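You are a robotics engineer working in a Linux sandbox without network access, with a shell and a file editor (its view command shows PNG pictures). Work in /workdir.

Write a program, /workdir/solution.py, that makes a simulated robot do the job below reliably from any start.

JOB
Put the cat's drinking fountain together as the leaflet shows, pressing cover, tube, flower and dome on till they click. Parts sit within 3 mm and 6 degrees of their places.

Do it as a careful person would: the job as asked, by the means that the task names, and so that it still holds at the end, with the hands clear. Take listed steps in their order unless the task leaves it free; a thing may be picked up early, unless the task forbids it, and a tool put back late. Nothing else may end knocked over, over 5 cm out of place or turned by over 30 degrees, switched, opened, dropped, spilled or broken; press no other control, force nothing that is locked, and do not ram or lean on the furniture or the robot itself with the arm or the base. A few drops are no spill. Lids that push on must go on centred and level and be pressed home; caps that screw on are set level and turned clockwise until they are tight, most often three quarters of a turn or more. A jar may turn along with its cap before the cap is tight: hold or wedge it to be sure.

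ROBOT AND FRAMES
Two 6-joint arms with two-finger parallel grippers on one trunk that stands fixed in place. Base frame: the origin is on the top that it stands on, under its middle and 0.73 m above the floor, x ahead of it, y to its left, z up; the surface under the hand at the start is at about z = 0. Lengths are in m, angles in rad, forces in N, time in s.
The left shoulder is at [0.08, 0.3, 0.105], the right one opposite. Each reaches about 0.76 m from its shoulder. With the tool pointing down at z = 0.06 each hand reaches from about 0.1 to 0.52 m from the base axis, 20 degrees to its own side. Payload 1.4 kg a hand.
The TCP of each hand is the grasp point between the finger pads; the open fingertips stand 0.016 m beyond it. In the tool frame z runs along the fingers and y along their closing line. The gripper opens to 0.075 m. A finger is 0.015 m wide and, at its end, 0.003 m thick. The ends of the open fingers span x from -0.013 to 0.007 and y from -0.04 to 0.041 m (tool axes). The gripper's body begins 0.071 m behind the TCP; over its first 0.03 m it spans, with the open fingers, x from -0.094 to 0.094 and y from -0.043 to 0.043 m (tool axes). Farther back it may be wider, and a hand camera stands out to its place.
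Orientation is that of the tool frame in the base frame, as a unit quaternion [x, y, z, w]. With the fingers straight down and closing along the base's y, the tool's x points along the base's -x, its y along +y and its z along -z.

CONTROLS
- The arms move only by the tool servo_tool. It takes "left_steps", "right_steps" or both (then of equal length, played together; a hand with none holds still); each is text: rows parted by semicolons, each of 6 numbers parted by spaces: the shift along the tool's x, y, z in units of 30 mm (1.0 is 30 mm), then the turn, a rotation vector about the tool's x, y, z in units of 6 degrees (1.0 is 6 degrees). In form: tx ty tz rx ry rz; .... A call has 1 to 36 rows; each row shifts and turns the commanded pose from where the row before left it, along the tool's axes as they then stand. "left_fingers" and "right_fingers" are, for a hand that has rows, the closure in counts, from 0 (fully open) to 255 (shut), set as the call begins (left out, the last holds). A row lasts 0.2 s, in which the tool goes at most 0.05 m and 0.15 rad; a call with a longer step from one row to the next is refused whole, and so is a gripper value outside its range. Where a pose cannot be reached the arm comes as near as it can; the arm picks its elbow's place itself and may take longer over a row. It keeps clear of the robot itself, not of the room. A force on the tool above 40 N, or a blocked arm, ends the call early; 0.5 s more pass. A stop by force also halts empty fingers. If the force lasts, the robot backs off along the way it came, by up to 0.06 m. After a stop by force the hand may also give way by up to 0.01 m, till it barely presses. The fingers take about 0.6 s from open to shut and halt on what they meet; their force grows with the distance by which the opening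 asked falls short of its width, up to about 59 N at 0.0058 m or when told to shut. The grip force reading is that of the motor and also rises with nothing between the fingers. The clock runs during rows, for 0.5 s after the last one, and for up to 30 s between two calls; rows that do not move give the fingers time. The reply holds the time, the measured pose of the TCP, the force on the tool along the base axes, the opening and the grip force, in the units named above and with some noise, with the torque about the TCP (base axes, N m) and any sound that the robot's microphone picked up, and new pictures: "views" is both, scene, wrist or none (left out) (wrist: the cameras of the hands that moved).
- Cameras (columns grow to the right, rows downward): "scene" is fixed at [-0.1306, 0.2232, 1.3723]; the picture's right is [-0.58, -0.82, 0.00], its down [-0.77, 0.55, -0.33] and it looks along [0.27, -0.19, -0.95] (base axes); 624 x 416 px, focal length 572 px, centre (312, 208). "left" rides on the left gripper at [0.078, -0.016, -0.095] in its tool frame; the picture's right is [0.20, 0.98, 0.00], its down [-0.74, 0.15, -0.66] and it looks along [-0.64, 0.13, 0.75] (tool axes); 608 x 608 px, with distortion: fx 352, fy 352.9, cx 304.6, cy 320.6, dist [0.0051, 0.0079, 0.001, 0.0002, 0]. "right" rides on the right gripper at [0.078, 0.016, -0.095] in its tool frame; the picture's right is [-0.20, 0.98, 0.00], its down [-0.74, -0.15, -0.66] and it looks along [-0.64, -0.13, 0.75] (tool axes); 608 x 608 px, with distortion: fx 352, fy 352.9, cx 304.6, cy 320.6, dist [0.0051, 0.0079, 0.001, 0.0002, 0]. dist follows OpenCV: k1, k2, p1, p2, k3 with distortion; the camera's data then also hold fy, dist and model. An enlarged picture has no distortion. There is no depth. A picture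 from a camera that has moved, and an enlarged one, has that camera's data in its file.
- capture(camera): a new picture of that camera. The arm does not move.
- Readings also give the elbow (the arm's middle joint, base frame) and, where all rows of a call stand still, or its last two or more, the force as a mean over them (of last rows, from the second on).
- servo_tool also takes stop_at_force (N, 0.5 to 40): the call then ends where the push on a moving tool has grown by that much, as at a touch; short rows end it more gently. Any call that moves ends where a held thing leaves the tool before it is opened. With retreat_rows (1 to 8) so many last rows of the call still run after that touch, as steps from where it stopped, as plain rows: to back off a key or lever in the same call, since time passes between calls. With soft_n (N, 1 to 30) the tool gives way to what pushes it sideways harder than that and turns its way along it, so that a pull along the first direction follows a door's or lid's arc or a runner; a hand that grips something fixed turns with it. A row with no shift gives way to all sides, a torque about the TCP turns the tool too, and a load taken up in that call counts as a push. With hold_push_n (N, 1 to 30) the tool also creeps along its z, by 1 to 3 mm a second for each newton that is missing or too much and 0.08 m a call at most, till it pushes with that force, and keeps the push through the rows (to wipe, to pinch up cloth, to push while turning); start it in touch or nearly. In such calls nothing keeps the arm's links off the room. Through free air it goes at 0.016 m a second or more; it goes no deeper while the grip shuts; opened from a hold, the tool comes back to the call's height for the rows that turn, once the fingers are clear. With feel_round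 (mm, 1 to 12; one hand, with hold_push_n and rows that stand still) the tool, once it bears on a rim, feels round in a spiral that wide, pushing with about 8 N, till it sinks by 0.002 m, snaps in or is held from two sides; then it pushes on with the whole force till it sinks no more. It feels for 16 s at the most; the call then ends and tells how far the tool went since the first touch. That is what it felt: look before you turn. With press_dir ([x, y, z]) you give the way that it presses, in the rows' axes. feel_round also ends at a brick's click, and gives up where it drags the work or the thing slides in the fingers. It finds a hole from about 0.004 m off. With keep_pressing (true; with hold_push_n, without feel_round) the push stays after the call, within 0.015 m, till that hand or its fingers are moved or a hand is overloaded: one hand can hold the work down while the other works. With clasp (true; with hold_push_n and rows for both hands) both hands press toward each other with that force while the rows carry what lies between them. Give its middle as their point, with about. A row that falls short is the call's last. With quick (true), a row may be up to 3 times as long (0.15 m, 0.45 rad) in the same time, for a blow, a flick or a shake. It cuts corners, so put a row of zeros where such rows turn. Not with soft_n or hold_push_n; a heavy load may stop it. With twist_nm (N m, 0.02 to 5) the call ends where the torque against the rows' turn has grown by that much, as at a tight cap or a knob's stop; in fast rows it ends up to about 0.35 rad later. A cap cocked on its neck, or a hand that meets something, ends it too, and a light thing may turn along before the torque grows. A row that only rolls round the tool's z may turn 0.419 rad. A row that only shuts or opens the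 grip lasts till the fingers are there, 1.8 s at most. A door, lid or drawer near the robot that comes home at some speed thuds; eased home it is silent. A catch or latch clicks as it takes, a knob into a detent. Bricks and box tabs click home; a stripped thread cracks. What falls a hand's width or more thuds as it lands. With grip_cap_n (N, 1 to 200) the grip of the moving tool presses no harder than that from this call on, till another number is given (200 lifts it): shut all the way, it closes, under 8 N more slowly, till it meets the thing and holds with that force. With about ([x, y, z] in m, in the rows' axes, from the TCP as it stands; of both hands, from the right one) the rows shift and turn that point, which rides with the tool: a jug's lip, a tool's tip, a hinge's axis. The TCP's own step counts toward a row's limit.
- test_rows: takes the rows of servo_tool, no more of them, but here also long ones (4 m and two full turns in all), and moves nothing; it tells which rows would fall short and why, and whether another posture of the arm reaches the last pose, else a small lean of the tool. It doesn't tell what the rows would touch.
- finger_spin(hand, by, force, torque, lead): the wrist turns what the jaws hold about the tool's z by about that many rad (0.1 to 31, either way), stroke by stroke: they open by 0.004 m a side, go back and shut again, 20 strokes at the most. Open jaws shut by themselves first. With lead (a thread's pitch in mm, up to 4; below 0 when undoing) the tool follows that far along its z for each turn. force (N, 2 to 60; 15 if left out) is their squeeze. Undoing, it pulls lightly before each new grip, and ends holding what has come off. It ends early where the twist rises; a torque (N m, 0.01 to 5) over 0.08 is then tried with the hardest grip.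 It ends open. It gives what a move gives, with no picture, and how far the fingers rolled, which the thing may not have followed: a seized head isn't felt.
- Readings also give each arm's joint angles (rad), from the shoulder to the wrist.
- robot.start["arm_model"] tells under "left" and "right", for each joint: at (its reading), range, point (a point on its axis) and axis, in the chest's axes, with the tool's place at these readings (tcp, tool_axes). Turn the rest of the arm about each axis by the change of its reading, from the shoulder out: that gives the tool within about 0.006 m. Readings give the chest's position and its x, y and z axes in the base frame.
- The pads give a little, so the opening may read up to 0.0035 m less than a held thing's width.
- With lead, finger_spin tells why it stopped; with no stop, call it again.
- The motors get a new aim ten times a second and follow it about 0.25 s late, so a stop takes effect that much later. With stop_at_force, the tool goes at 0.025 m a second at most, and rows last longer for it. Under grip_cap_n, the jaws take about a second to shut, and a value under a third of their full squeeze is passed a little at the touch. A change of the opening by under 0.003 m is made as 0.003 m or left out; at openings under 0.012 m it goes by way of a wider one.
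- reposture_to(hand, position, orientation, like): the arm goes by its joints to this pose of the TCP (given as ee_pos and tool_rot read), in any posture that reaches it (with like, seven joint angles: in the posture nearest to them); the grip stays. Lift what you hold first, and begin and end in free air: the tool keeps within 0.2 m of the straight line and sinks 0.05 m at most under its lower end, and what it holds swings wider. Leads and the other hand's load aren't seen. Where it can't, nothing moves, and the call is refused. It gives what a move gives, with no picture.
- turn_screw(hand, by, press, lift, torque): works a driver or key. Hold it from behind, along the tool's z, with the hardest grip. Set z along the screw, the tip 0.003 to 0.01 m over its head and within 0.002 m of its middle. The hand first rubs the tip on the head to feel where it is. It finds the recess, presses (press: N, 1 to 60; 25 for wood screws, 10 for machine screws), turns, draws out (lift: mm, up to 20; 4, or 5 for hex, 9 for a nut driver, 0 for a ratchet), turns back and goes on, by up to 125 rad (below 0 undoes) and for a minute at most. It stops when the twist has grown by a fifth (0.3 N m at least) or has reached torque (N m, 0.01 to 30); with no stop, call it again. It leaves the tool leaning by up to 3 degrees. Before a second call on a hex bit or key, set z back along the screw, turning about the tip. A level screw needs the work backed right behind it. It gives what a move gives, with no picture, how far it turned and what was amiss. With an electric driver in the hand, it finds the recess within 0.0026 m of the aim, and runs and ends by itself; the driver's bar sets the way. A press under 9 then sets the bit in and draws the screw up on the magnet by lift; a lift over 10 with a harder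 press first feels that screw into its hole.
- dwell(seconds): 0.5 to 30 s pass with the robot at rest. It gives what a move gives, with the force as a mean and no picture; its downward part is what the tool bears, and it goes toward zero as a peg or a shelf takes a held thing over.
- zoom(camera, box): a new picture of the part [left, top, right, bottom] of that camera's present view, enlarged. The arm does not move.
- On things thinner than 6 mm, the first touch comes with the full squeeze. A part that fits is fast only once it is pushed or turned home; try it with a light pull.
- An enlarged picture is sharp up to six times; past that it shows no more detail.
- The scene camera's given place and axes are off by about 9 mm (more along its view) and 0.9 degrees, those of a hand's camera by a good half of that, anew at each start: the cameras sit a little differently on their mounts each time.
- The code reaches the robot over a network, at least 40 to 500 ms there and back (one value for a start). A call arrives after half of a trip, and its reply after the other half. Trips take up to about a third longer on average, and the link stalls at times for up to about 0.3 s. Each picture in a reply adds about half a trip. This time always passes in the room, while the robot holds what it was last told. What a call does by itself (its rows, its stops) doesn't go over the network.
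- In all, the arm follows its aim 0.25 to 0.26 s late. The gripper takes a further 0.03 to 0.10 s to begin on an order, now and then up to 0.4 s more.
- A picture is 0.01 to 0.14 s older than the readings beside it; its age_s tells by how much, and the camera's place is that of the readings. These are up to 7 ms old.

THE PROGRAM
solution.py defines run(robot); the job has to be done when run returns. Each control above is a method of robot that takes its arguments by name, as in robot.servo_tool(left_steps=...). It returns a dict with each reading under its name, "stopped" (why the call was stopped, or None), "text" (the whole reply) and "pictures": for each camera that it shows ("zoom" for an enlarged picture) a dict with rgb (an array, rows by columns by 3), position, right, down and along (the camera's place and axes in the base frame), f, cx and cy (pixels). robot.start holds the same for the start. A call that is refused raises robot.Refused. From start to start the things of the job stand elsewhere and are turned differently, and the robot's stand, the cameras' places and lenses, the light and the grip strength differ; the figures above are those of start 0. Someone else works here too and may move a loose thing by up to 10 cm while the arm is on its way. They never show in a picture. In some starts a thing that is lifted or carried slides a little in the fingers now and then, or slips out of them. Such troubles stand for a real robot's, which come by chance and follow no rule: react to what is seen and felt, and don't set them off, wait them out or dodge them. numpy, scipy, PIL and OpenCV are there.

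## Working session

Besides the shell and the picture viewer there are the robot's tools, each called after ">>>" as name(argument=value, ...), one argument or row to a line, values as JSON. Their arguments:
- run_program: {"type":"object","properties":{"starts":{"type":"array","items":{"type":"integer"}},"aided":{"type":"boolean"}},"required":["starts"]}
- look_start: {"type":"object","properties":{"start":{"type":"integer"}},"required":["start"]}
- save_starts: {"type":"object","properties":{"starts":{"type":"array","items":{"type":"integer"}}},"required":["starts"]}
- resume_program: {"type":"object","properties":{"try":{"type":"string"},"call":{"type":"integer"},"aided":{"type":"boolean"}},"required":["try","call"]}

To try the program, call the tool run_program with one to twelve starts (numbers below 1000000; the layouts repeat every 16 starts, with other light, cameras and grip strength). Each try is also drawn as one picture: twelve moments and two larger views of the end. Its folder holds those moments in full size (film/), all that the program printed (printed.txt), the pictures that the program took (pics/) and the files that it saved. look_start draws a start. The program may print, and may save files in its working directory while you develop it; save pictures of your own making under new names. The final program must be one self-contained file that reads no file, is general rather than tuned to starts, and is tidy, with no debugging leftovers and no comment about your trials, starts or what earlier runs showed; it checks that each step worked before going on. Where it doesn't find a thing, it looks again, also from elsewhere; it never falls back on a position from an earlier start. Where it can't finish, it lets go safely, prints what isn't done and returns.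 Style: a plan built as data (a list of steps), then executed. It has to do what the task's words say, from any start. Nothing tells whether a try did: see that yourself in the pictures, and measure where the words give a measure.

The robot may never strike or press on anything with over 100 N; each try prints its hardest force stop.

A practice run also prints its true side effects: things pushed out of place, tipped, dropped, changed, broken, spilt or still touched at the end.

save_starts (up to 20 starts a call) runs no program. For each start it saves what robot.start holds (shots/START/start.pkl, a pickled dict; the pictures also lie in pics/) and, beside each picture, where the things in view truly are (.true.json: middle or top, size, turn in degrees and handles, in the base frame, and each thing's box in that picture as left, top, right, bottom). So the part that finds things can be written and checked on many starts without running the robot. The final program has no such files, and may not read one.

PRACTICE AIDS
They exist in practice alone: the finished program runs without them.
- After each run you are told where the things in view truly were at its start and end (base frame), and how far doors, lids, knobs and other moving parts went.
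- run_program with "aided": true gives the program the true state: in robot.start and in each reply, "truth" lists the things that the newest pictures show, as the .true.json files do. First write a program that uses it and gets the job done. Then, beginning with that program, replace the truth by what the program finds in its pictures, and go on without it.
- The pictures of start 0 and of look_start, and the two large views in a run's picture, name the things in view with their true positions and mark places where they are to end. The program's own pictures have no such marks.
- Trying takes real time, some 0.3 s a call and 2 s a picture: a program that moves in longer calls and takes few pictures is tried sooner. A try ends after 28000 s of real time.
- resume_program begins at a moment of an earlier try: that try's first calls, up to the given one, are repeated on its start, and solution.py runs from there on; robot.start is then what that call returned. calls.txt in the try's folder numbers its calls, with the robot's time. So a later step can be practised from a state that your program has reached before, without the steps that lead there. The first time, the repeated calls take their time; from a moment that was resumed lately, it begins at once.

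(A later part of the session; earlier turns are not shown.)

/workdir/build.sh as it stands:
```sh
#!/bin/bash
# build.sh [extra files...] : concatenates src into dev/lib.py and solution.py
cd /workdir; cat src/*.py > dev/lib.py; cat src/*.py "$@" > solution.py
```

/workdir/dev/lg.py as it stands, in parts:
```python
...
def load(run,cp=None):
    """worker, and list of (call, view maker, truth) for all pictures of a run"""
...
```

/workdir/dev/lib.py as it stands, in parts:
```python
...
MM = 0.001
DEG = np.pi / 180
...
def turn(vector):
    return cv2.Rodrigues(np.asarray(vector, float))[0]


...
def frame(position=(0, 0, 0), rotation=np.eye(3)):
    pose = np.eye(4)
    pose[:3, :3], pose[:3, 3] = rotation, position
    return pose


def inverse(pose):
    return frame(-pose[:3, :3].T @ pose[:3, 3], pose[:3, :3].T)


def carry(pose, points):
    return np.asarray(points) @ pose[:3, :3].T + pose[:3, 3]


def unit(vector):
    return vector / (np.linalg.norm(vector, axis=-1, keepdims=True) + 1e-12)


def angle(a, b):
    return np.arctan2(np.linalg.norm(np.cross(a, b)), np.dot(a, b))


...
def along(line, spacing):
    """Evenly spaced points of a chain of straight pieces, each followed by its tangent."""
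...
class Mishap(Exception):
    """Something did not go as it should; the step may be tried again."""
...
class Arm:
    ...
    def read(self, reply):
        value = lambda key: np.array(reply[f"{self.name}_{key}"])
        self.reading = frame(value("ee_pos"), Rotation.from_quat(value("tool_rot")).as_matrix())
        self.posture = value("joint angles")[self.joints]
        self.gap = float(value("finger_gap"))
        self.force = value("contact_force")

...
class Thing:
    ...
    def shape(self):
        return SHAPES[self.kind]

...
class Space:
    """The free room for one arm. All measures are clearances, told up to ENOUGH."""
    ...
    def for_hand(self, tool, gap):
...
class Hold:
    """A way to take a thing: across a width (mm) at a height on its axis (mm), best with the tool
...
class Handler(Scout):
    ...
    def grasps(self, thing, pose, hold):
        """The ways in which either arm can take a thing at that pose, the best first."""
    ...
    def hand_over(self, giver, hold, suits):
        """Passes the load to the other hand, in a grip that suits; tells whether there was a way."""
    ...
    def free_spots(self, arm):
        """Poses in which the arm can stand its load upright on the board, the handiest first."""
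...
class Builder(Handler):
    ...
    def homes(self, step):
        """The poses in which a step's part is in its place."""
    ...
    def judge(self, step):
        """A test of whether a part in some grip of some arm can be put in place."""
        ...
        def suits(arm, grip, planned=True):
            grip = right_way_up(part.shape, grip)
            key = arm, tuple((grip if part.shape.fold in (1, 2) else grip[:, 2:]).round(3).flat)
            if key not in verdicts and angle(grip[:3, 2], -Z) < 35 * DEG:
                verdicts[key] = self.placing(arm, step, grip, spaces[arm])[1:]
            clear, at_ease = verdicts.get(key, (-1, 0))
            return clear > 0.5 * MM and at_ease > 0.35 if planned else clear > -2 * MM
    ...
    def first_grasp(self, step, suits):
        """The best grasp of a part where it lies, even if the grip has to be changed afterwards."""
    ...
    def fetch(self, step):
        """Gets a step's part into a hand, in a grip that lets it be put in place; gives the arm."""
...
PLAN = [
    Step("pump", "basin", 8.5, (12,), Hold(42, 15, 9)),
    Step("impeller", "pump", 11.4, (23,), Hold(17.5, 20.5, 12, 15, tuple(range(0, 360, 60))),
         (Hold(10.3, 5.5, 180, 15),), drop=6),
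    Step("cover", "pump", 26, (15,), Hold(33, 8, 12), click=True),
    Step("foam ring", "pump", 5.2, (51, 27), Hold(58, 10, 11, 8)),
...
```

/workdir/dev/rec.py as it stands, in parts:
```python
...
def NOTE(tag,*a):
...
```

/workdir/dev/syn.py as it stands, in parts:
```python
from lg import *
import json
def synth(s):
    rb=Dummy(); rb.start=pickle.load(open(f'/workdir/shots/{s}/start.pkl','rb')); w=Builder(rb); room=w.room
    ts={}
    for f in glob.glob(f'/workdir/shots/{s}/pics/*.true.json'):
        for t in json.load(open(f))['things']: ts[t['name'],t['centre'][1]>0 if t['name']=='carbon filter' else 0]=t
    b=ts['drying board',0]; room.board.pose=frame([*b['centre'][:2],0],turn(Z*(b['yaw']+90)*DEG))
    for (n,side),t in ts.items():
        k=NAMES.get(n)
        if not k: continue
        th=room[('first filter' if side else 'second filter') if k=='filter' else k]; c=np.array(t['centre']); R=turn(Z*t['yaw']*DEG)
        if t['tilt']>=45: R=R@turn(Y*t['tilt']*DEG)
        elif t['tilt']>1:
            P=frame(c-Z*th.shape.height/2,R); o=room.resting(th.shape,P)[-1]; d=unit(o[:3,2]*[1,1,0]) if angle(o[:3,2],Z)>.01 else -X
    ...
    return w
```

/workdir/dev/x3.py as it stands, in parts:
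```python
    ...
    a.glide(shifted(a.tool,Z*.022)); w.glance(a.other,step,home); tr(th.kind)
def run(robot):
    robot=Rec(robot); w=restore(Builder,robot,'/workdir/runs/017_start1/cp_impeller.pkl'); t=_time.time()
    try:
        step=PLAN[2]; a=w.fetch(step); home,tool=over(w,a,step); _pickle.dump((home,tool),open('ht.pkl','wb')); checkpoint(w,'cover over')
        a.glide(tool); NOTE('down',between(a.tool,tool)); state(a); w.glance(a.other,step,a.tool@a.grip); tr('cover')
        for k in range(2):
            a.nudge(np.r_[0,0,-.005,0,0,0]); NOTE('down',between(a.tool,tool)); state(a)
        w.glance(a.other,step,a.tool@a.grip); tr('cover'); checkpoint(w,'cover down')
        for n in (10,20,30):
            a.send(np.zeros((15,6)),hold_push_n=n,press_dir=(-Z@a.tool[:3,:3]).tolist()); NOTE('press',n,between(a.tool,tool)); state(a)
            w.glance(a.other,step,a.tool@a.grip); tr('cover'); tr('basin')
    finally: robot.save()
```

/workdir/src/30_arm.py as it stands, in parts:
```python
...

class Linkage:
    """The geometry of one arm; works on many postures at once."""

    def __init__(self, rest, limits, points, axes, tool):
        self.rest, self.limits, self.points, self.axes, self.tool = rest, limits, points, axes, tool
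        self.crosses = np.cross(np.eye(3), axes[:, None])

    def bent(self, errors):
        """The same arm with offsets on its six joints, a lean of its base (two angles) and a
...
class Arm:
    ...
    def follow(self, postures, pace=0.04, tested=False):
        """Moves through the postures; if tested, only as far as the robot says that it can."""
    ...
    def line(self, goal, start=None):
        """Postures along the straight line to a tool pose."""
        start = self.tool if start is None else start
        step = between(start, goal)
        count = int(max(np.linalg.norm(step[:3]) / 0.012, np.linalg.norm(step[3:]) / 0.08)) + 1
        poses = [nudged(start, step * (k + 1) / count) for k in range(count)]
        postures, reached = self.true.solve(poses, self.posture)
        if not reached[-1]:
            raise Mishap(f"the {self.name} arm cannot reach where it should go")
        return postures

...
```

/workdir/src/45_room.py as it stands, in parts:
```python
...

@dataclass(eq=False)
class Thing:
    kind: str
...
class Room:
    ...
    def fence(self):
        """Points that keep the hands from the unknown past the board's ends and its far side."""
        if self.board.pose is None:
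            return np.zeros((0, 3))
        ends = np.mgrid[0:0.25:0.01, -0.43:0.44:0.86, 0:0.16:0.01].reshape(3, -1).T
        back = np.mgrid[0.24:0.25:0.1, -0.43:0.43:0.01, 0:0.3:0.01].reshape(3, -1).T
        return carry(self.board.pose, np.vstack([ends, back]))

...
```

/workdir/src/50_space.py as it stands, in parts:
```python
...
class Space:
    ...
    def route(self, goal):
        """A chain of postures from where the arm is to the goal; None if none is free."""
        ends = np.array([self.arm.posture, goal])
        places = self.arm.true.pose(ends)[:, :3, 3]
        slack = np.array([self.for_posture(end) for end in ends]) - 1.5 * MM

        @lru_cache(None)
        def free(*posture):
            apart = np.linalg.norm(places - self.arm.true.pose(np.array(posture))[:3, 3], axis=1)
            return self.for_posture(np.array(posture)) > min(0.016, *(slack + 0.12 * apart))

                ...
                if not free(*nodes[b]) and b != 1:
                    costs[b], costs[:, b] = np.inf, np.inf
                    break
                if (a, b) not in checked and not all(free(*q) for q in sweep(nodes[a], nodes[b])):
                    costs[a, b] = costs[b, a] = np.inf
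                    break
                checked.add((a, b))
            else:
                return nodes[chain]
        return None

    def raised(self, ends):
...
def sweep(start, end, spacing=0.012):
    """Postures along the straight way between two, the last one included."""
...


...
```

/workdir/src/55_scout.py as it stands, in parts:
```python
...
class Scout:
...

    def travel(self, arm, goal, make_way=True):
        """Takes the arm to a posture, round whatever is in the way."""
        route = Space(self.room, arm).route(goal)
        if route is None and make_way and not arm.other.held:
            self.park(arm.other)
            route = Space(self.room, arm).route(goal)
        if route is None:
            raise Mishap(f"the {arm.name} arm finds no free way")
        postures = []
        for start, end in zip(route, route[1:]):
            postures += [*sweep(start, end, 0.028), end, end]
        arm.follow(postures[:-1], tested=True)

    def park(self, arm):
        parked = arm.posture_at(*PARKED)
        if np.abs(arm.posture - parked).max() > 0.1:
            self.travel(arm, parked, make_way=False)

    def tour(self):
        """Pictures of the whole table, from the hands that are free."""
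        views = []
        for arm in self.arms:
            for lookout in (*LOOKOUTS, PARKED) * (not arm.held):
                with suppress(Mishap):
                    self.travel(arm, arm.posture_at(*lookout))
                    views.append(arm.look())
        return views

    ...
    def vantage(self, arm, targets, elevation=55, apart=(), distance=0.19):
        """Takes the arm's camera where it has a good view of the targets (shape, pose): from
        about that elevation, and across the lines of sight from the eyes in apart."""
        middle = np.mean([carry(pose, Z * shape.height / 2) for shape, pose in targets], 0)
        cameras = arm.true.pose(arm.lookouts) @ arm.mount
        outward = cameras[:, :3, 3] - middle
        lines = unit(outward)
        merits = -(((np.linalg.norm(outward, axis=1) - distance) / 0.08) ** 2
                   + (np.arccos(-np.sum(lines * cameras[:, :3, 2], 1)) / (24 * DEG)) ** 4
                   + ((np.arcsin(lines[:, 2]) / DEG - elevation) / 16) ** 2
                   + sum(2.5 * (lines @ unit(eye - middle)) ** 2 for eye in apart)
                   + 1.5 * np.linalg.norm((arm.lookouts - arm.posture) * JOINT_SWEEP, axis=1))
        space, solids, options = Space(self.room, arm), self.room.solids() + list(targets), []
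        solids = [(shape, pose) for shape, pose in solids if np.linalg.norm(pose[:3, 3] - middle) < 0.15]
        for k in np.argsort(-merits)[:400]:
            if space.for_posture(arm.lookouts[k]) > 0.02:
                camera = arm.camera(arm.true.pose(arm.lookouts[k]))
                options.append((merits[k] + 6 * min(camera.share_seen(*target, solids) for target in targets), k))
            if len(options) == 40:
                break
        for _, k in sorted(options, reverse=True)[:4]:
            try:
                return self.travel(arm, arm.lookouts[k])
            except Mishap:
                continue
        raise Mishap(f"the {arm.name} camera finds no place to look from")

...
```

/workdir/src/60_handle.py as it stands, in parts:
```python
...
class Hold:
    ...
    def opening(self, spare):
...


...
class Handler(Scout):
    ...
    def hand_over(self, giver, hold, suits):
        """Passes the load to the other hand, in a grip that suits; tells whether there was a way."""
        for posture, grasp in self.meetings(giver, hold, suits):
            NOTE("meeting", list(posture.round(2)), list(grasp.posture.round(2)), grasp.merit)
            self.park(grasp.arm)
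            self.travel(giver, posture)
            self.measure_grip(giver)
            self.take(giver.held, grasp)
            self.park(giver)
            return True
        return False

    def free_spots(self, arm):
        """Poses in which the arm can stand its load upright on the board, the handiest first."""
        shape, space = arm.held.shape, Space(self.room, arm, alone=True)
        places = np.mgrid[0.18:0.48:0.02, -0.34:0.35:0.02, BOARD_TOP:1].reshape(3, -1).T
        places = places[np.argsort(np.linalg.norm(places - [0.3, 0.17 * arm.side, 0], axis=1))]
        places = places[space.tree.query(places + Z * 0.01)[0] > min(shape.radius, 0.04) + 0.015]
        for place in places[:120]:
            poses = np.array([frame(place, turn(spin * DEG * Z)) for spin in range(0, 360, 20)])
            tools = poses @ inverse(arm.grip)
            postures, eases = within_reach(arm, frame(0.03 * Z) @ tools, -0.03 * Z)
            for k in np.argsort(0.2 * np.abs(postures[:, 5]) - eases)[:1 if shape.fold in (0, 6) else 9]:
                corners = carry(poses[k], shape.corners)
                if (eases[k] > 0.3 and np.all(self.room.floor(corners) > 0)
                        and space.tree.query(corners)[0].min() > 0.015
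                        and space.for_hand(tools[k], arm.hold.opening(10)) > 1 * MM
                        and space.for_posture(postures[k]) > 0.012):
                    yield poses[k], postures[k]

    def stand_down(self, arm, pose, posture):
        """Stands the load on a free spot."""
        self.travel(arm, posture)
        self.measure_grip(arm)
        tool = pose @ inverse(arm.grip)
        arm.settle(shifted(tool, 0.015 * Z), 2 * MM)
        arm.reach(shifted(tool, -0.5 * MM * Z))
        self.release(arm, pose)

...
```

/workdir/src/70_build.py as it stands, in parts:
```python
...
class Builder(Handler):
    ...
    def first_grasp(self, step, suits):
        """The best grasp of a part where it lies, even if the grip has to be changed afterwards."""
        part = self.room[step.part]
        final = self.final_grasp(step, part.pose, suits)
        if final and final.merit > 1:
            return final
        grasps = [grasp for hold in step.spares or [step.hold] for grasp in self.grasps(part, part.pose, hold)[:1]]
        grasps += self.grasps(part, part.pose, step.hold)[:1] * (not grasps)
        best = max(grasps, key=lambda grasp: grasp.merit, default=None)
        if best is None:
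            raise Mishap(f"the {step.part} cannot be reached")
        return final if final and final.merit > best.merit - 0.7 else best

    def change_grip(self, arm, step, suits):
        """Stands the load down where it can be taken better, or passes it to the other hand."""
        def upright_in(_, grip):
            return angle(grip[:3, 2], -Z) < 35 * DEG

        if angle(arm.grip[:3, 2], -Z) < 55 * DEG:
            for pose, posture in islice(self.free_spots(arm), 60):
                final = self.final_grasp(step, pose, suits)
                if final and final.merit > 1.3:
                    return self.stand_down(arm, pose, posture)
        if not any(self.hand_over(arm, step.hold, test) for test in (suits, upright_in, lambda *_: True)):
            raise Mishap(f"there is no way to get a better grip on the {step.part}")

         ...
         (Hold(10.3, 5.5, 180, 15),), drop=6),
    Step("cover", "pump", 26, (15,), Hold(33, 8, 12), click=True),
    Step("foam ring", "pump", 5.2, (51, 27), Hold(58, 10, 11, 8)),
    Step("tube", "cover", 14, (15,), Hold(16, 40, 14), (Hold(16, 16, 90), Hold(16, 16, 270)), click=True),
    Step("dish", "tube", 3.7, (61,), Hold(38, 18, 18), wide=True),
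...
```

>>> resume_program(
  try="017_start1",
  call=242,
  aided=true,
)

```text
start 1: the program crashed; ended at 474 s after 43 calls; force stops 0; side effects: wf cover is still touched; picture: runs/018_start1/film.png
truly, at the start (base frame, m): cordless pump middle [0.263, 0.215, 0.024], turned 132.0 degrees; impeller middle [0.241, -0.109, 0.021], turned 37.0 degrees; foam ring middle [0.106, -0.119, 0.01], turned 18.0 degrees; filter dish middle [0.449, 0.222, 0.022], turned -22.0 degrees; carbon filter middle [0.243, 0.307, 0.019], turned 90.0 degrees; carbon filter middle [0.243, -0.337, 0.019], turned -90.0 degrees; drinking plate middle [0.4, -0.225, 0.021], turned -90.0 degrees; impeller cover middle [0.154, -0.246, 0.018], turned 13.0 degrees; riser tube middle [0.129, 0.225, 0.008], turned -100.0 degrees; flower spout middle [0.094, 0.08, 0.013], turned 105.0 degrees; flower dome middle [0.275, -0.22, 0.018], turned 74.0 degrees; fountain leaflet middle [0.632, -0.186, 0.133], turned -91.0 degrees; fountain basin middle [0.375, -0.015, 0.047], turned -90.0 degrees; drying board middle [0.33, -0.015, 0.012], turned -90.0 degrees; linen napkin middle [0.568, -0.602, 0.131], its own corners [[0.735, -0.441, 0.132], [0.431, -0.437, 0.134], [0.413, -0.744, 0.131], [0.718, -0.749, 0.131]], 100% lying open; badge stand leaflet middle [0.175, -0.309, -0.207], turned -180.0 degrees
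truly, at the end (base frame, m): cordless pump middle [0.374, -0.015, 0.032], turned 82.0 degrees; foam ring middle [0.106, -0.119, 0.01], turned 18.0 degrees; filter dish middle [0.449, 0.222, 0.022], turned -22.0 degrees; carbon filter middle [0.243, 0.307, 0.019], turned 90.0 degrees; carbon filter middle [0.243, -0.337, 0.019], turned -90.0 degrees; drinking plate middle [0.4, -0.225, 0.021], turned -90.0 degrees; impeller cover middle [0.318, 0.048, 0.176], turned -4.0 degrees; riser tube middle [0.129, 0.225, 0.008], turned -100.0 degrees; flower spout middle [0.094, 0.08, 0.013], turned 105.0 degrees; flower dome middle [0.275, -0.22, 0.018], turned 74.0 degrees; fountain basin middle [0.375, -0.015, 0.047], turned -90.0 degrees; drying board middle [0.33, -0.015, 0.012], turned -90.0 degrees; fountain leaflet middle [0.632, -0.186, 0.133], turned -91.0 degrees; linen napkin middle [0.568, -0.602, 0.131], its own corners [[0.735, -0.441, 0.132], [0.431, -0.437, 0.134], [0.413, -0.744, 0.131], [0.718, -0.749, 0.131]], 100% lying open; badge stand leaflet middle [0.175, -0.309, -0.207], turned -180.0 degrees
 t425 grip cover sup 0.80 n362 err[-0.5 -1.1  1.4] tilt 22.7/23 pic 3 [ 0.1  0.2 -0.3 -0.4  0.  -0.5]
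#260 t425 meeting [np.float64(0.25), np.float64(-0.08), np.float64(1.88), np.float64(0.92), np.float64(0.61), np.float64(-0.49)] [np.float64(0.58), np.float64(0.08), np.float64(2.07), np.float64(-0.02), np.float64(0.7), np.float64(1.49)] 2.6209
#265 t440 grip cover sup 0.83 n365 err[ 0.2 -1.6  0.7] tilt 98.5/98 pic 4 [ 0.6 -0.1 -0.6  0.1 -0.2  0.1]
#270 t449 take cover sup 0.87 n131 err[-1.5  0.8  2.5] tilt 98.0/98 pic 5 [-0.6  2.4  2.7 -0.4  0.2 -0.2]
#275 t456 reached [-1.   0.6 -0.6 -0.   0.2 -0.1]
#276 t459 gap 0.032
#279 t462 grip cover sup 0.83 n177 err[-1.1  0.7  2. ] tilt 98.2/98 pic 6 [ 0.8 -0.5 -0.5 -0.1  0.1  0.1]
#281 t466 meeting [np.float64(0.22), np.float64(-0.05), np.float64(2.51), np.float64(-0.47), np.float64(0.36), np.float64(1.71)] [np.float64(0.72), np.float64(-0.21), np.float64(2.77), np.float64(-1.07), np.float64(1.26), np.float64(1.14)] 2.9402
#284 t472 grip cover sup 0.89 n175 err[-0.8  1.7  1.6] tilt 85.2/85 pic 7 [-0.   0.5  0.4  0.1 -0.1  0. ]
Traceback (most recent call last):
  File "solution.py", line 1990, in run
    step=PLAN[2]; a=w.fetch(step); home,tool=over(w,a,step); _pickle.dump((home,tool),open('ht.pkl','wb')); checkpoint(w,'cover over')
                    ~~~~~~~^^^^^^
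  File "solution.py", line 1838, in fetch
    self.change_grip(arm, step, suits)
    ~~~~~~~~~~~~~~~~^^^^^^^^^^^^^^^^^^
  File "solution.py", line 1824, in change_grip
    if not any(self.hand_over(arm, step.hold, test) for test in (suits, upright_in, lambda *_: True)):
           ~~~^^^^^^^^^^^^^^^^^^^^^^^^^^^^^^^^^^^^^^^^^^^^^^^^^^^^^^^^^^^^^^^^^^^^^^^^^^^^^^^^^^^^^^^
  File "solution.py", line 1824, in <genexpr>
    if not any(self.hand_over(arm, step.hold, test) for test in (suits, upright_in, lambda *_: True)):
               ~~~~~~~~~~~~~~^^^^^^^^^^^^^^^^^^^^^^
  File "solution.py", line 1700, in hand_over
    self.take(giver.held, grasp)
    ~~~~~~~~~^^^^^^^^^^^^^^^^^^^
  File "solution.py", line 1621, in take
    self.travel(arm, grasp.posture)
    ~~~~~~~~~~~^^^^^^^^^^^^^^^^^^^^
  File "solution.py", line 1370, in travel
    raise Mishap(f"the {arm.name} arm finds no free way")
<run_path>.Mishap: the right arm finds no free way
```

```bash
cd /workdir && ls runs | tail -3 && head -8 runs/018_start1/printed.txt | cut -c1-170; cd dev; cat > t29.py <<'E'
from syn import *
w=synth(1); room=w.room
for step in PLAN[:2]: room[step.part].pose=w.homes(step)[0]
step=PLAN[2]; part=room['cover']; suits=w.judge(step)
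for g in w.grasps(part,part.pose,step.hold)[:60:4]: print(g.arm.name,round(g.merit,2),round(np.arctan2(g.grip[0,2],-g.grip[2,2])/DEG),g.grip[2,3]/MM,suits(g.arm,g.grip))
g=w.first_grasp(step,suits); a=g.arm
a.held,a.hold,a.grip,a.gap,part.pose=part,g.hold,g.grip,g.hold.width*MM,None
print(angle(a.grip[:3,2],-Z)/DEG,len(list(islice(w.free_spots(a),20))))
sp=Space(room,a,alone=True); P=frame([.3,-.15,.009]); print(sp.for_hand(P@inverse(a.grip),.043)/MM)
E
python t29.py
```

```text
016_start1
017_start1
018_start1
#250 t405 inspect cover sup 0.83 n310 err[ 0.3 -0.7 -0.1] tilt 23.2/23 pic 1
#255 t417 take cover sup 0.85 n392 err[-0.2 -1.   1.2] tilt 22.8/23 pic 2 [-0.6 -0.4  1.2 -0.2  0.4 -0.1]
#257 t421 reached [-0.3  0.4 -0.3  0.2 -0.3  0.2]
#258 t424 gap 0.032
#260 t425 grip cover sup 0.80 n362 err[-0.5 -1.1  1.4] tilt 22.7/23 pic 3 [ 0.1  0.2 -0.3 -0.4  0.  -0.5]
#260 t425 meeting [np.float64(0.25), np.float64(-0.08), np.float64(1.88), np.float64(0.92), np.float64(0.61), np.float64(-0.49)] [np.float64(0.58), np.float64(0.08), np.f
#265 t440 grip cover sup 0.83 n365 err[ 0.2 -1.6  0.7] tilt 98.5/98 pic 4 [ 0.6 -0.1 -0.6  0.1 -0.2  0.1]
#270 t449 take cover sup 0.87 n131 err[-1.5  0.8  2.5] tilt 98.0/98 pic 5 [-0.6  2.4  2.7 -0.4  0.2 -0.2]
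right 1.57 48 17.353044850870866 False
left 1.11 -57 16.357112280120216 False
right 0.95 48 17.353044850870866 False
left 0.87 -42 17.94515860381915 False
right 0.7 48 17.353044850870866 False
left 0.6 -42 19.945158603819152 False
left 0.45 48 17.353044850870866 False
left 0.32 -42 19.945158603819152 False
48.0 0
-17.31036575254137
```

```bash
cd /workdir && python - <<'E'
s=open('/workdir/src/60_handle.py').read()
s=s.replace("[:1 if shape.fold in (0, 6) else 9]:","[:9]:")
s=s.replace("space.for_hand(tools[k], arm.hold.opening(10)) > 1 * MM","space.for_hand(tools[k], arm.hold.opening(10)) > 0")
s=s.replace("""                    yield poses[k], postures[k]
""","""                    yield poses[k], postures[k]
                    if shape.fold in (0, 6):
                        break
""")
s=s.replace('NOTE("meeting", list(posture.round(2)), list(grasp.posture.round(2)), grasp.merit)','NOTE("meeting", posture.round(2).tolist(), grasp.posture.round(2).tolist(), grasp.merit)')
open('/workdir/src/60_handle.py','w').write(s)
E
./build.sh dev/rec.py dev/x3.py; cd dev; python t27.py 1
```

```text
1 cover[ 154 -246] t22: r m1.6 p48 down[280  99] 7s | tube[129 225] t90: l m1.4 p-90 ho3.7 7s
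```

>>> resume_program(
  try="017_start1",
  call=242,
  aided=true,
)

```text
start 1: the program crashed; ended at 451 s after 27 calls; force stops 1, the hardest at 46 N; side effects: wf cover is still touched; wfountain board is still touched; picture: runs/019_start1/film.png
truly, at the start (base frame, m): cordless pump middle [0.263, 0.215, 0.024], turned 132.0 degrees; impeller middle [0.241, -0.109, 0.021], turned 37.0 degrees; foam ring middle [0.106, -0.119, 0.01], turned 18.0 degrees; filter dish middle [0.449, 0.222, 0.022], turned -22.0 degrees; carbon filter middle [0.243, 0.307, 0.019], turned 90.0 degrees; carbon filter middle [0.243, -0.337, 0.019], turned -90.0 degrees; drinking plate middle [0.4, -0.225, 0.021], turned -90.0 degrees; impeller cover middle [0.154, -0.246, 0.018], turned 13.0 degrees; riser tube middle [0.129, 0.225, 0.008], turned -100.0 degrees; flower spout middle [0.094, 0.08, 0.013], turned 105.0 degrees; flower dome middle [0.275, -0.22, 0.018], turned 74.0 degrees; fountain leaflet middle [0.632, -0.186, 0.133], turned -91.0 degrees; fountain basin middle [0.375, -0.015, 0.047], turned -90.0 degrees; drying board middle [0.33, -0.015, 0.012], turned -90.0 degrees; linen napkin middle [0.568, -0.602, 0.131], its own corners [[0.735, -0.441, 0.132], [0.431, -0.437, 0.134], [0.413, -0.744, 0.131], [0.718, -0.749, 0.131]], 100% lying open; badge stand leaflet middle [0.175, -0.309, -0.207], turned -180.0 degrees
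truly, at the end (base frame, m): cordless pump middle [0.375, -0.015, 0.032], turned 82.0 degrees; impeller middle [0.374, -0.014, 0.041], turned -50.0 degrees; filter dish middle [0.449, 0.222, 0.022], turned -22.0 degrees; carbon filter middle [0.243, 0.307, 0.019], turned 90.0 degrees; carbon filter middle [0.243, -0.337, 0.019], turned -90.0 degrees; drinking plate middle [0.4, -0.225, 0.021], turned -90.0 degrees; impeller cover middle [0.281, -0.136, 0.041], turned -167.0 degrees; riser tube middle [0.129, 0.225, 0.008], turned -100.0 degrees; flower spout middle [0.094, 0.08, 0.013], turned 105.0 degrees; flower dome middle [0.275, -0.22, 0.018], turned 74.0 degrees; fountain basin middle [0.375, -0.015, 0.047], turned -90.0 degrees; drying board middle [0.33, -0.015, 0.012], turned -90.0 degrees; fountain leaflet middle [0.632, -0.186, 0.133], turned -91.0 degrees; badge stand leaflet middle [0.175, -0.309, -0.207], turned -180.0 degrees
#250 t406 inspect cover sup 0.82 n311 err[ 0.7 -0.6 -0.2] tilt 23.3/23 pic 1
#255 t418 take cover sup 0.84 n393 err[ 0.  -0.9  1. ] tilt 22.8/23 pic 2 [-0.8 -0.3  1.2 -0.2  0.5 -0.1]
#257 t422 reached [ 0.1  0.1 -0.2  0.1 -0.2  0.2]
#258 t425 gap 0.032
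#260 t426 grip cover sup 0.82 n362 err[-0.1 -0.6  1.1] tilt 22.7/23 pic 3 [-0.3  0.1  0.1  0.  -0.2  0. ]
#263 t438 grip cover sup 0.80 n365 err[-1.  -0.2 -0.2] tilt 0.8/1 pic 4 [-0.7  0.3 -0.8  0.1 -0.2  0.1]
Traceback (most recent call last):
  File "solution.py", line 1992, in run
    step=PLAN[2]; a=w.fetch(step); home,tool=over(w,a,step); _pickle.dump((home,tool),open('ht.pkl','wb')); checkpoint(w,'cover over')
                    ~~~~~~~^^^^^^
  File "solution.py", line 1840, in fetch
    self.change_grip(arm, step, suits)
    ~~~~~~~~~~~~~~~~^^^^^^^^^^^^^^^^^^
  File "solution.py", line 1825, in change_grip
    return self.stand_down(arm, pose, posture)
           ~~~~~~~~~~~~~~~^^^^^^^^^^^^^^^^^^^^
  File "solution.py", line 1731, in stand_down
    arm.reach(shifted(tool, -0.5 * MM * Z))
    ~~~~~~~~~^^^^^^^^^^^^^^^^^^^^^^^^^^^^^^
  File "solution.py", line 779, in reach
    self.glide(goal)
    ~~~~~~~~~~^^^^^^
  File "solution.py", line 765, in glide
    self.follow([*(postures + lead), postures[-1] + lead[-1]])
    ~~~~~~~~~~~^^^^^^^^^^^^^^^^^^^^^^^^^^^^^^^^^^^^^^^^^^^^^^^
  File "solution.py", line 748, in follow
    raise Mishap(f"the {self.name} arm's move ended early: {reply['stopped']}")
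<run_path>.Mishap: the right arm's move ended early: stopped in row 3 (right hand): the force on the tool passed its limit at 46 N (the readings are from after the stop); the commanded pose is now the measured one
```

```bash
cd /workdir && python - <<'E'
s=open('/workdir/src/45_room.py').read()
s=s.replace('''"""Points that keep the hands from the unknown past the board's ends and its far side."""''','''"""Points along the board's edge, and others that keep the hands from the unknown past
        its ends and its far side."""''')
s=s.replace("        return carry(self.board.pose, np.vstack([ends, back]))","        edge = along(self.board.shape.lines[1], 2)[:, :3] * MM\n        return carry(self.board.pose, np.vstack([ends, back, edge]))")
open('/workdir/src/45_room.py','w').write(s)
s=open('/workdir/src/60_handle.py').read()
s=s.replace("tools = poses @ inverse(arm.grip)","tools = poses @ inverse(footing(arm))")
s=s.replace("tool = pose @ inverse(arm.grip)\n","tool = pose @ inverse(footing(arm))\n")
s=s.replace('''@dataclass
class Grasp:''','''def footing(arm):
    """The pose, in the tool's axes, of the spot on which the load would be stood. If the load
    is held very steeply it is let go a little tipped, so that the hand stays off the board."""
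    axis, origin = arm.grip[:3, 2], arm.grip[:3, 3]
    righting = turn(unit(np.cross(axis, -Z)) * max(angle(axis, -Z) - 33 * DEG, 0))
    depth = np.min((carry(arm.grip, arm.held.shape.corners) - origin) @ righting @ axis)
    return frame(origin + depth * righting @ axis, righting @ arm.grip[:3, :3])


@dataclass
class Grasp:''')
s=s.replace("space.for_hand(tools[k], arm.hold.opening(10)) > 0","space.for_hand(tools[k], arm.hold.opening(10)) > 0.7 * MM")
open('/workdir/src/60_handle.py','w').write(s)
E
./build.sh dev/rec.py dev/x3.py; cd dev; (python t27.py 0 1 2 6 7 > /tmp/a.txt &  python t27.py 8 9 11 13 15 > /tmp/b.txt; wait); cat /tmp/a.txt /tmp/b.txt
```

```text
0 tube[ 230 -238] t90: r m2.2 p-90 ho3.6 8s
1 cover[ 154 -246] t22: l m1.1 p-42 down[300 180] 6s | tube[129 225] t90: l m1.4 p-90 ho3.7 9s
2 tube[ 141 -179] t90: r m2.2 p90 ho3.6 10s | first filter[204 331] t0: l m1.7 p6 down[300 180] 1s
6 tube[304 111] t90: l m2.2 p-90 ho3.6 8s
7 impeller[113 120] t180: l m2.5 p180 ho3.1 5s | tube[251 -78] t90: r m2.2 p90 ho3.6 8s | first filter[216 310] t0: l m1.9 p0 down[300 180] 1s | second filter[ 206 -328] t0: r m1.8 p0 down[ 240 -160] 3s
8 tube[150 219] t90: l m2.0 p90 ho3.6 9s | second filter[ 154 -343] t11: r m0.1 p29 down[ 260 -180] 1s
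9 tube[ 122 -133] t90: r m2.2 p90 ho3.6 9s | first filter[202 345] t0: l m1.7 p15 down[339 139] 1s
11 tube[ 151 -101] t78: r m2.2 p87 ho3.6 10s
13 tube[ 262 -193] t90: r m2.2 p-90 ho3.6 9s
15 tube[ 127 -119] t90: r m2.2 p-90 ho3.6 9s
```

>>> resume_program(
  try="017_start1",
  call=242,
  aided=true,
)

```text
start 1: the program crashed; ended at 411 s after 10 calls; force stops 0; side effects: none; picture: runs/020_start1/film.png
truly, at the start (base frame, m): cordless pump middle [0.263, 0.215, 0.024], turned 132.0 degrees; impeller middle [0.241, -0.109, 0.021], turned 37.0 degrees; foam ring middle [0.106, -0.119, 0.01], turned 18.0 degrees; filter dish middle [0.449, 0.222, 0.022], turned -22.0 degrees; carbon filter middle [0.243, 0.307, 0.019], turned 90.0 degrees; carbon filter middle [0.243, -0.337, 0.019], turned -90.0 degrees; drinking plate middle [0.4, -0.225, 0.021], turned -90.0 degrees; impeller cover middle [0.154, -0.246, 0.018], turned 13.0 degrees; riser tube middle [0.129, 0.225, 0.008], turned -100.0 degrees; flower spout middle [0.094, 0.08, 0.013], turned 105.0 degrees; flower dome middle [0.275, -0.22, 0.018], turned 74.0 degrees; fountain leaflet middle [0.632, -0.186, 0.133], turned -91.0 degrees; fountain basin middle [0.375, -0.015, 0.047], turned -90.0 degrees; drying board middle [0.33, -0.015, 0.012], turned -90.0 degrees; linen napkin middle [0.568, -0.602, 0.131], its own corners [[0.735, -0.441, 0.132], [0.431, -0.437, 0.134], [0.413, -0.744, 0.131], [0.718, -0.749, 0.131]], 100% lying open; badge stand leaflet middle [0.175, -0.309, -0.207], turned -180.0 degrees
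truly, at the end (base frame, m): cordless pump middle [0.374, -0.015, 0.032], turned 82.0 degrees; impeller middle [0.374, -0.014, 0.041], turned -50.0 degrees; foam ring middle [0.106, -0.119, 0.01], turned 18.0 degrees; carbon filter middle [0.243, -0.337, 0.019], turned -90.0 degrees; drinking plate middle [0.4, -0.225, 0.021], turned -90.0 degrees; impeller cover middle [0.154, -0.246, 0.018], turned 12.0 degrees; riser tube middle [0.129, 0.225, 0.008], turned -100.0 degrees; flower spout middle [0.094, 0.08, 0.013], turned 105.0 degrees; flower dome middle [0.275, -0.22, 0.018], turned 74.0 degrees; fountain basin middle [0.375, -0.015, 0.047], turned -90.0 degrees; drying board middle [0.33, -0.015, 0.012], turned -90.0 degrees; fountain leaflet middle [0.632, -0.186, 0.133], turned -91.0 degrees; badge stand leaflet middle [0.175, -0.309, -0.207], turned -180.0 degrees
#250 t405 inspect cover sup 0.82 n310 err[ 0.5 -0.7 -0.2] tilt 23.3/23 pic 1
Traceback (most recent call last):
  File "solution.py", line 2003, in run
    step=PLAN[2]; a=w.fetch(step); home,tool=over(w,a,step); _pickle.dump((home,tool),open('ht.pkl','wb')); checkpoint(w,'cover over')
                    ~~~~~~~^^^^^^
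  File "solution.py", line 1847, in fetch
    self.take(part, self.first_grasp(step, suits))
    ~~~~~~~~~^^^^^^^^^^^^^^^^^^^^^^^^^^^^^^^^^^^^^
  File "solution.py", line 1632, in take
    self.travel(arm, grasp.posture)
    ~~~~~~~~~~~^^^^^^^^^^^^^^^^^^^^
  File "solution.py", line 1376, in travel
    arm.follow(postures[:-1], tested=True)
    ~~~~~~~~~~^^^^^^^^^^^^^^^^^^^^^^^^^^^^
  File "solution.py", line 743, in follow
    raise Mishap(f"the {self.name} arm cannot go that way")
<run_path>.Mishap: the left arm cannot go that way
```

```bash
cd /workdir && python - <<'E'
import pickle
log=pickle.load(open('runs/020_start1/log.pkl','rb')); print(log[-1][0],log[-1][2]['text'][:700])
s=open('/workdir/src/70_build.py').read()
a=s.index("        grasps = [grasp for hold in step.spares"); b=s.index("    def change_grip")
s=s[:a]+'''        options = [(final.merit + 0.7, final)] if final else []
        for hold in step.hold, *step.spares:
            handicap = 0.6 if step.spares and hold is step.hold else 0
            options += [(grasp.merit - handicap, grasp) for grasp in self.grasps(part, part.pose, hold)[:1]]
        if not options:
            raise Mishap(f"the {step.part} cannot be reached")
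        return max(options, key=lambda option: option[0])[1]

'''+s[b:]
s=s.replace("Hold(33, 8, 12), click","Hold(33, 8, 12), (Hold(10, 20, 0),), click").replace("(Hold(16, 16, 90), Hold(16, 16, 270)), ","(Hold(16, 16, 90), Hold(16, 16, 270)), ")
s=s.replace('''        if not any(self.hand_over(arm, step.hold, test) for test in (suits, upright_in, lambda *_: True)):
''','''        wishes = [(step.hold, suits), (step.hold, upright_in)]
        wishes += [(hold, lambda *_: True) for hold in (*step.spares, step.hold)]
        if not any(self.hand_over(arm, *wish) for wish in wishes):
''')
open('/workdir/src/70_build.py','w').write(s)
E
./build.sh dev/rec.py dev/x3.py; cd dev; python t27.py 1
```

```text
test_rows left hand would fall short: row 14, 15, 16, 17, 18, 19, 20, 21, 22 (row 14: the arm would meet the other arm; short by 0.007 m and 0.035 rad; no clear posture reaches the last pose from here)
1 cover[ 154 -246] t22: l m1.7 p-45 down[300 180] 5s | tube[129 225] t90: l m1.4 p-90 ho3.7 8s
```

```bash
cd /workdir && python - <<'E'
s=open('/workdir/src/55_scout.py').read()
a=s.index("    def travel("); b=s.index("    def park(")
s=s[:a]+'''    def travel(self, arm, goal, make_way=True):
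        """Takes the arm to a posture, round whatever is in the way; the other arm may make way."""
        try:
            route, postures = Space(self.room, arm).route(goal), []
            for start, end in zip(route, route[1:]):
                postures += [*sweep(start, end, 0.028), end, end]
            arm.follow(postures[:-1], tested=True)
        except NoWay:
            if not make_way or arm.other.held:
                raise
            self.park(arm.other)
            self.travel(arm, goal, make_way=False)

'''+s[b:]
s=s.replace('''            except Mishap:
                continue''','''            except NoWay:
                continue''').replace("with suppress(Mishap):","with suppress(NoWay):").replace('raise Mishap(f"the {arm.name} camera finds','raise NoWay(f"the {arm.name} camera finds')
open('/workdir/src/55_scout.py','w').write(s)
s=open('/workdir/src/50_space.py').read()
s=s.replace('''to the goal; None if none is free."""''','''to the goal."""''').replace('''                return nodes[chain]
        return None
''','''                return nodes[chain]
        raise NoWay(f"the {self.arm.name} arm finds no free way")
''')
open('/workdir/src/50_space.py','w').write(s)
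s=open('/workdir/src/30_arm.py').read()
s=s.replace('''class Linkage:''','''class NoWay(Mishap):
    """A move was not begun, as the arm cannot get there."""


class Linkage:''').replace('raise Mishap(f"the {self.name} arm cannot go that way")','raise NoWay(f"the {self.name} arm cannot go that way")').replace('raise Mishap(f"the {self.name} arm cannot reach','raise NoWay(f"the {self.name} arm cannot reach')
open('/workdir/src/30_arm.py','w').write(s)
s=open('dev/x3.py').read()
s=s.replace("def run(","""def tryit(f,*a):
    for k in range(3):
        try: return f(*a)
        except Mishap as e: NOTE('MISHAP',str(e))
    raise Exception('gave up')
def run(""").replace("a=w.fetch(step)","a=tryit(w.fetch,step)")
open('dev/x3.py','w').write(s)
E
./build.sh dev/rec.py dev/x3.py
```

```text
(no output)
```

>>> resume_program(
  try="017_start1",
  call=242,
  aided=true,
)

```text
start 1: the program crashed; ended at 506 s after 67 calls; force stops 0; side effects: none; picture: runs/021_start1/film.png
truly, at the start (base frame, m): cordless pump middle [0.263, 0.215, 0.024], turned 132.0 degrees; impeller middle [0.241, -0.109, 0.021], turned 37.0 degrees; foam ring middle [0.106, -0.119, 0.01], turned 18.0 degrees; filter dish middle [0.449, 0.222, 0.022], turned -22.0 degrees; carbon filter middle [0.243, 0.307, 0.019], turned 90.0 degrees; carbon filter middle [0.243, -0.337, 0.019], turned -90.0 degrees; drinking plate middle [0.4, -0.225, 0.021], turned -90.0 degrees; impeller cover middle [0.154, -0.246, 0.018], turned 13.0 degrees; riser tube middle [0.129, 0.225, 0.008], turned -100.0 degrees; flower spout middle [0.094, 0.08, 0.013], turned 105.0 degrees; flower dome middle [0.275, -0.22, 0.018], turned 74.0 degrees; fountain leaflet middle [0.632, -0.186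, 0.133], turned -91.0 degrees; fountain basin middle [0.375, -0.015, 0.047], turned -90.0 degrees; drying board middle [0.33, -0.015, 0.012], turned -90.0 degrees; linen napkin middle [0.568, -0.602, 0.131], its own corners [[0.735, -0.441, 0.132], [0.431, -0.437, 0.134], [0.413, -0.744, 0.131], [0.718, -0.749, 0.131]], 100% lying open; badge stand leaflet middle [0.175, -0.309, -0.207], turned -180.0 degrees
truly, at the end (base frame, m): cordless pump middle [0.374, -0.015, 0.032], turned 82.0 degrees; impeller middle [0.374, -0.014, 0.041], turned -50.0 degrees; foam ring middle [0.106, -0.119, 0.01], turned 18.0 degrees; filter dish middle [0.449, 0.222, 0.022], turned -22.0 degrees; carbon filter middle [0.243, 0.307, 0.019], turned 90.0 degrees; carbon filter middle [0.243, -0.337, 0.019], turned -90.0 degrees; drinking plate middle [0.4, -0.225, 0.021], turned -90.0 degrees; impeller cover middle [0.152, -0.247, 0.017], turned 25.0 degrees; riser tube middle [0.129, 0.225, 0.008], turned -100.0 degrees; flower spout middle [0.094, 0.08, 0.013], turned 105.0 degrees; flower dome middle [0.275, -0.22, 0.018], turned 74.0 degrees; drying board middle [0.33, -0.015, 0.012], turned -90.0 degrees; fountain basin middle [0.375, -0.015, 0.047], turned -90.0 degrees; fountain leaflet middle [0.632, -0.186, 0.133], turned -91.0 degrees; badge stand leaflet middle [0.175, -0.309, -0.207], turned -180.0 degrees
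#250 t405 inspect cover sup 0.83 n310 err[ 0.4 -0.7 -0.2] tilt 23.2/23 pic 1
#262 t426 take cover sup 0.82 n240 err[-1.9 -1.1  2.9] tilt 23.0/23 pic 2 [-2.4 -0.5  3.1 -0.4  0.3 -0.2]
#263 t427 MISHAP the left arm's move ended early: None
#269 t436 inspect cover sup 0.81 n297 err[ 1.8 -0.9  1.5] tilt 23.3/23 pic 3
#275 t448 take cover sup 0.85 n233 err[ 0.3 -0.8  3.8] tilt 23.0/23 pic 4 [-1.5 -0.1  2.2 -0.8  0.3 -0.4]
#281 t457 reached [ 0.1 -2.9 -5.2  0.2  0.   0.2]
#282 t460 gap 0.0
#284 t463 MISHAP the fingers did not close on the cover
#290 t469 inspect cover sup 0.80 n262 err[-0.5  0.1  2.7] tilt 19.5/20 pic 5
#297 t484 take cover sup 0.85 n240 err[-0.4 -0.6  3.1] tilt 20.0/20 pic 6 [ 0.2 -0.9  0.4 -0.8 -0.6 -0.3]
#306 t500 reached [  0.6  -4.8 -13.5   0.7   0.1  -0.1]
#307 t503 gap 0.0
#309 t506 MISHAP the left arm's move ended early: None
Traceback (most recent call last):
  File "solution.py", line 2015, in run
    step=PLAN[2]; a=tryit(w.fetch,step); home,tool=over(w,a,step); _pickle.dump((home,tool),open('ht.pkl','wb')); checkpoint(w,'cover over')
                    ~~~~~^^^^^^^^^^^^^^
  File "solution.py", line 2011, in tryit
    raise Exception('gave up')
Exception: gave up
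```

```bash
cd /workdir && python - <<'E'
import pickle
log=pickle.load(open('runs/021_start1/log.pkl','rb'))
for i,(n,kw,r) in enumerate(log):
    if i==0: continue
    t=[l for l in r['text'].split('\n') if not l.startswith(('left_','right_','chest','time'))]
    t=' '.join(t)[:230]
    if n in('servo_tool','test_rows') and t and 'every row' not in t: print(i+242,n,t, r.get('left_joint angles') if i+242 in (263,279) else '', r.get('right_joint angles') if i+242 in (263,279) else '')
E
```

```text
244 servo_tool right joints allow a turn about the tool's z of: [0.698, -3.665]  
246 servo_tool right joints allow a turn about the tool's z of: [0.524, -3.84]  
249 servo_tool right joints allow a turn about the tool's z of: [0.698, -3.84]  
251 servo_tool left joints allow a turn about the tool's z of: [2.094, -2.094]  
252 test_rows left hand would fall short: row 15, 16, 17, 18, 19, 20, 21, 22 (row 15: the arm would meet the other arm; short by 0.014 m and 0.07 rad; no clear posture reaches the last pose from here)  
254 servo_tool right joints allow a turn about the tool's z of: [2.094, -2.094]  
256 servo_tool left joints allow a turn about the tool's z of: [0.698, -0.175]  
257 servo_tool left hand out of reach, approached as far as the arm can: row 3 (row 3: the arm would meet the other arm; short by 0.006 m and 0.017 rad) left joints allow a turn about the tool's z of: [0.698, -0.349]  
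258 servo_tool left hand out of reach, approached as far as the arm can: row 1 (row 1: the arm would meet the other arm; short by 0.006 m and 0.017 rad) left joints allow a turn about the tool's z of: [0.698, -0.349]  
259 servo_tool left hand out of reach, approached as far as the arm can: row 1 (row 1: the arm would meet the other arm; short by 0.007 m and 0.017 rad) left joints allow a turn about the tool's z of: [0.698, -0.349]  
260 servo_tool left hand out of reach, approached as far as the arm can: row 1 (row 1: the arm would meet the other arm; short by 0.007 m and 0.017 rad) left joints allow a turn about the tool's z of: [0.698, -0.349]  
261 servo_tool left hand out of reach, approached as far as the arm can: row 1 (row 1: the arm would meet the other arm; short by 0.007 m and 0.017 rad) left joints allow a turn about the tool's z of: [0.698, -0.349]  
263 servo_tool left hand out of reach, approached as far as the arm can: row 1 (row 1: the arm would meet the other arm; short by 0.008 m and 0.0 rad) left joints allow a turn about the tool's z of: [0.698, -0.349] [1.349, 0.864, 0.0, 0.761, 1.157, 1.206, -1.248] [-0.084, 0.129, 0.0, 1.541, 1.463, 1.574, 0.005]
265 servo_tool right joints allow a turn about the tool's z of: [0.175, -0.873]  
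268 servo_tool right joints allow a turn about the tool's z of: [0.0, -1.047]  
270 servo_tool left joints allow a turn about the tool's z of: [0.698, -0.349]  
272 servo_tool left joints allow a turn about the tool's z of: [1.047, -3.142]  
273 servo_tool left joints allow a turn about the tool's z of: [1.047, -3.142]  
274 servo_tool left joints allow a turn about the tool's z of: [1.047, -3.142]  
276 servo_tool left joints allow a turn about the tool's z of: [1.047, -3.142]  
277 servo_tool left joints allow a turn about the tool's z of: [1.047, -3.142]  
278 servo_tool left hand out of reach, approached as far as the arm can: row 2 (row 2: the arm would meet the other arm; short by 0.004 m and 0.0 rad) left joints allow a turn about the tool's z of: [0.0, 0.0]  
279 servo_tool left hand out of reach, approached as far as the arm can: row 1 (row 1: the arm would meet the other arm; short by 0.005 m and 0.0 rad) left joints allow a turn about the tool's z of: [0.0, 0.0] [1.393, 0.717, 0.0, 1.201, 0.663, 1.279, -0.979] [-0.942, -0.815, 0.0, 2.335, 1.264, 1.26, 1.967]
280 servo_tool left hand out of reach, approached as far as the arm can: row 1 (row 1: the arm would meet the other arm; short by 0.005 m and 0.0 rad) left joints allow a turn about the tool's z of: [0.0, 0.0]  
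281 servo_tool left hand out of reach, approached as far as the arm can: row 1 (row 1: the arm would meet the other arm; short by 0.005 m and 0.0 rad) left joints allow a turn about the tool's z of: [0.0, 0.0]  
282 servo_tool left joints allow a turn about the tool's z of: [0.175, 0.0]  
283 servo_tool left joints allow a turn about the tool's z of: [0.0, 0.0]  
284 servo_tool left joints allow a turn about the tool's z of: [1.047, -3.142]  
286 servo_tool right joints allow a turn about the tool's z of: [0.349, -3.84]  
289 servo_tool right joints allow a turn about the tool's z of: [0.349, -3.84]  
291 servo_tool left joints allow a turn about the tool's z of: [1.047, -3.142]  
293 servo_tool left joints allow a turn about the tool's z of: [1.571, -2.618]  
294 servo_tool left joints allow a turn about the tool's z of: [1.571, -2.618]  
295 servo_tool left joints allow a turn about the tool's z of: [1.571, -2.618]  
296 servo_tool left joints allow a turn about the tool's z of: [1.571, -2.618]  
298 servo_tool left joints allow a turn about the tool's z of: [1.571, -2.618]  
299 servo_tool left joints allow a turn about the tool's z of: [1.571, -2.618]  
300 servo_tool left joints allow a turn about the tool's z of: [1.571, -2.618]  
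301 servo_tool left joints allow a turn about the tool's z of: [1.571, -2.618]  
302 servo_tool left joints allow a turn about the tool's z of: [1.571, -2.618]  
303 servo_tool left hand out of reach, approached as far as the arm can: row 2 (row 2: the arm would meet the other arm; short by 0.007 m and 0.0 rad) left joints allow a turn about the tool's z of: [0.349, 0.0]  
304 servo_tool left hand out of reach, approached as far as the arm can: row 1 (row 1: the arm would meet the other arm; short by 0.006 m and 0.0 rad) left joints allow a turn about the tool's z of: [0.349, 0.0]  
305 servo_tool left hand out of reach, approached as far as the arm can: row 1 (row 1: the arm would meet the other arm; short by 0.005 m and 0.0 rad) left joints allow a turn about the tool's z of: [0.349, 0.0]  
306 servo_tool left hand out of reach, approached as far as the arm can: row 1 (row 1: the arm would meet the other arm; short by 0.006 m and 0.0 rad) left joints allow a turn about the tool's z of: [0.349, 0.0]  
307 servo_tool left joints allow a turn about the tool's z of: [1.571, -2.618]  
308 servo_tool left joints allow a turn about the tool's z of: [0.349, 0.0]  
309 servo_tool left joints allow a turn about the tool's z of: [1.571, -2.618]  
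```

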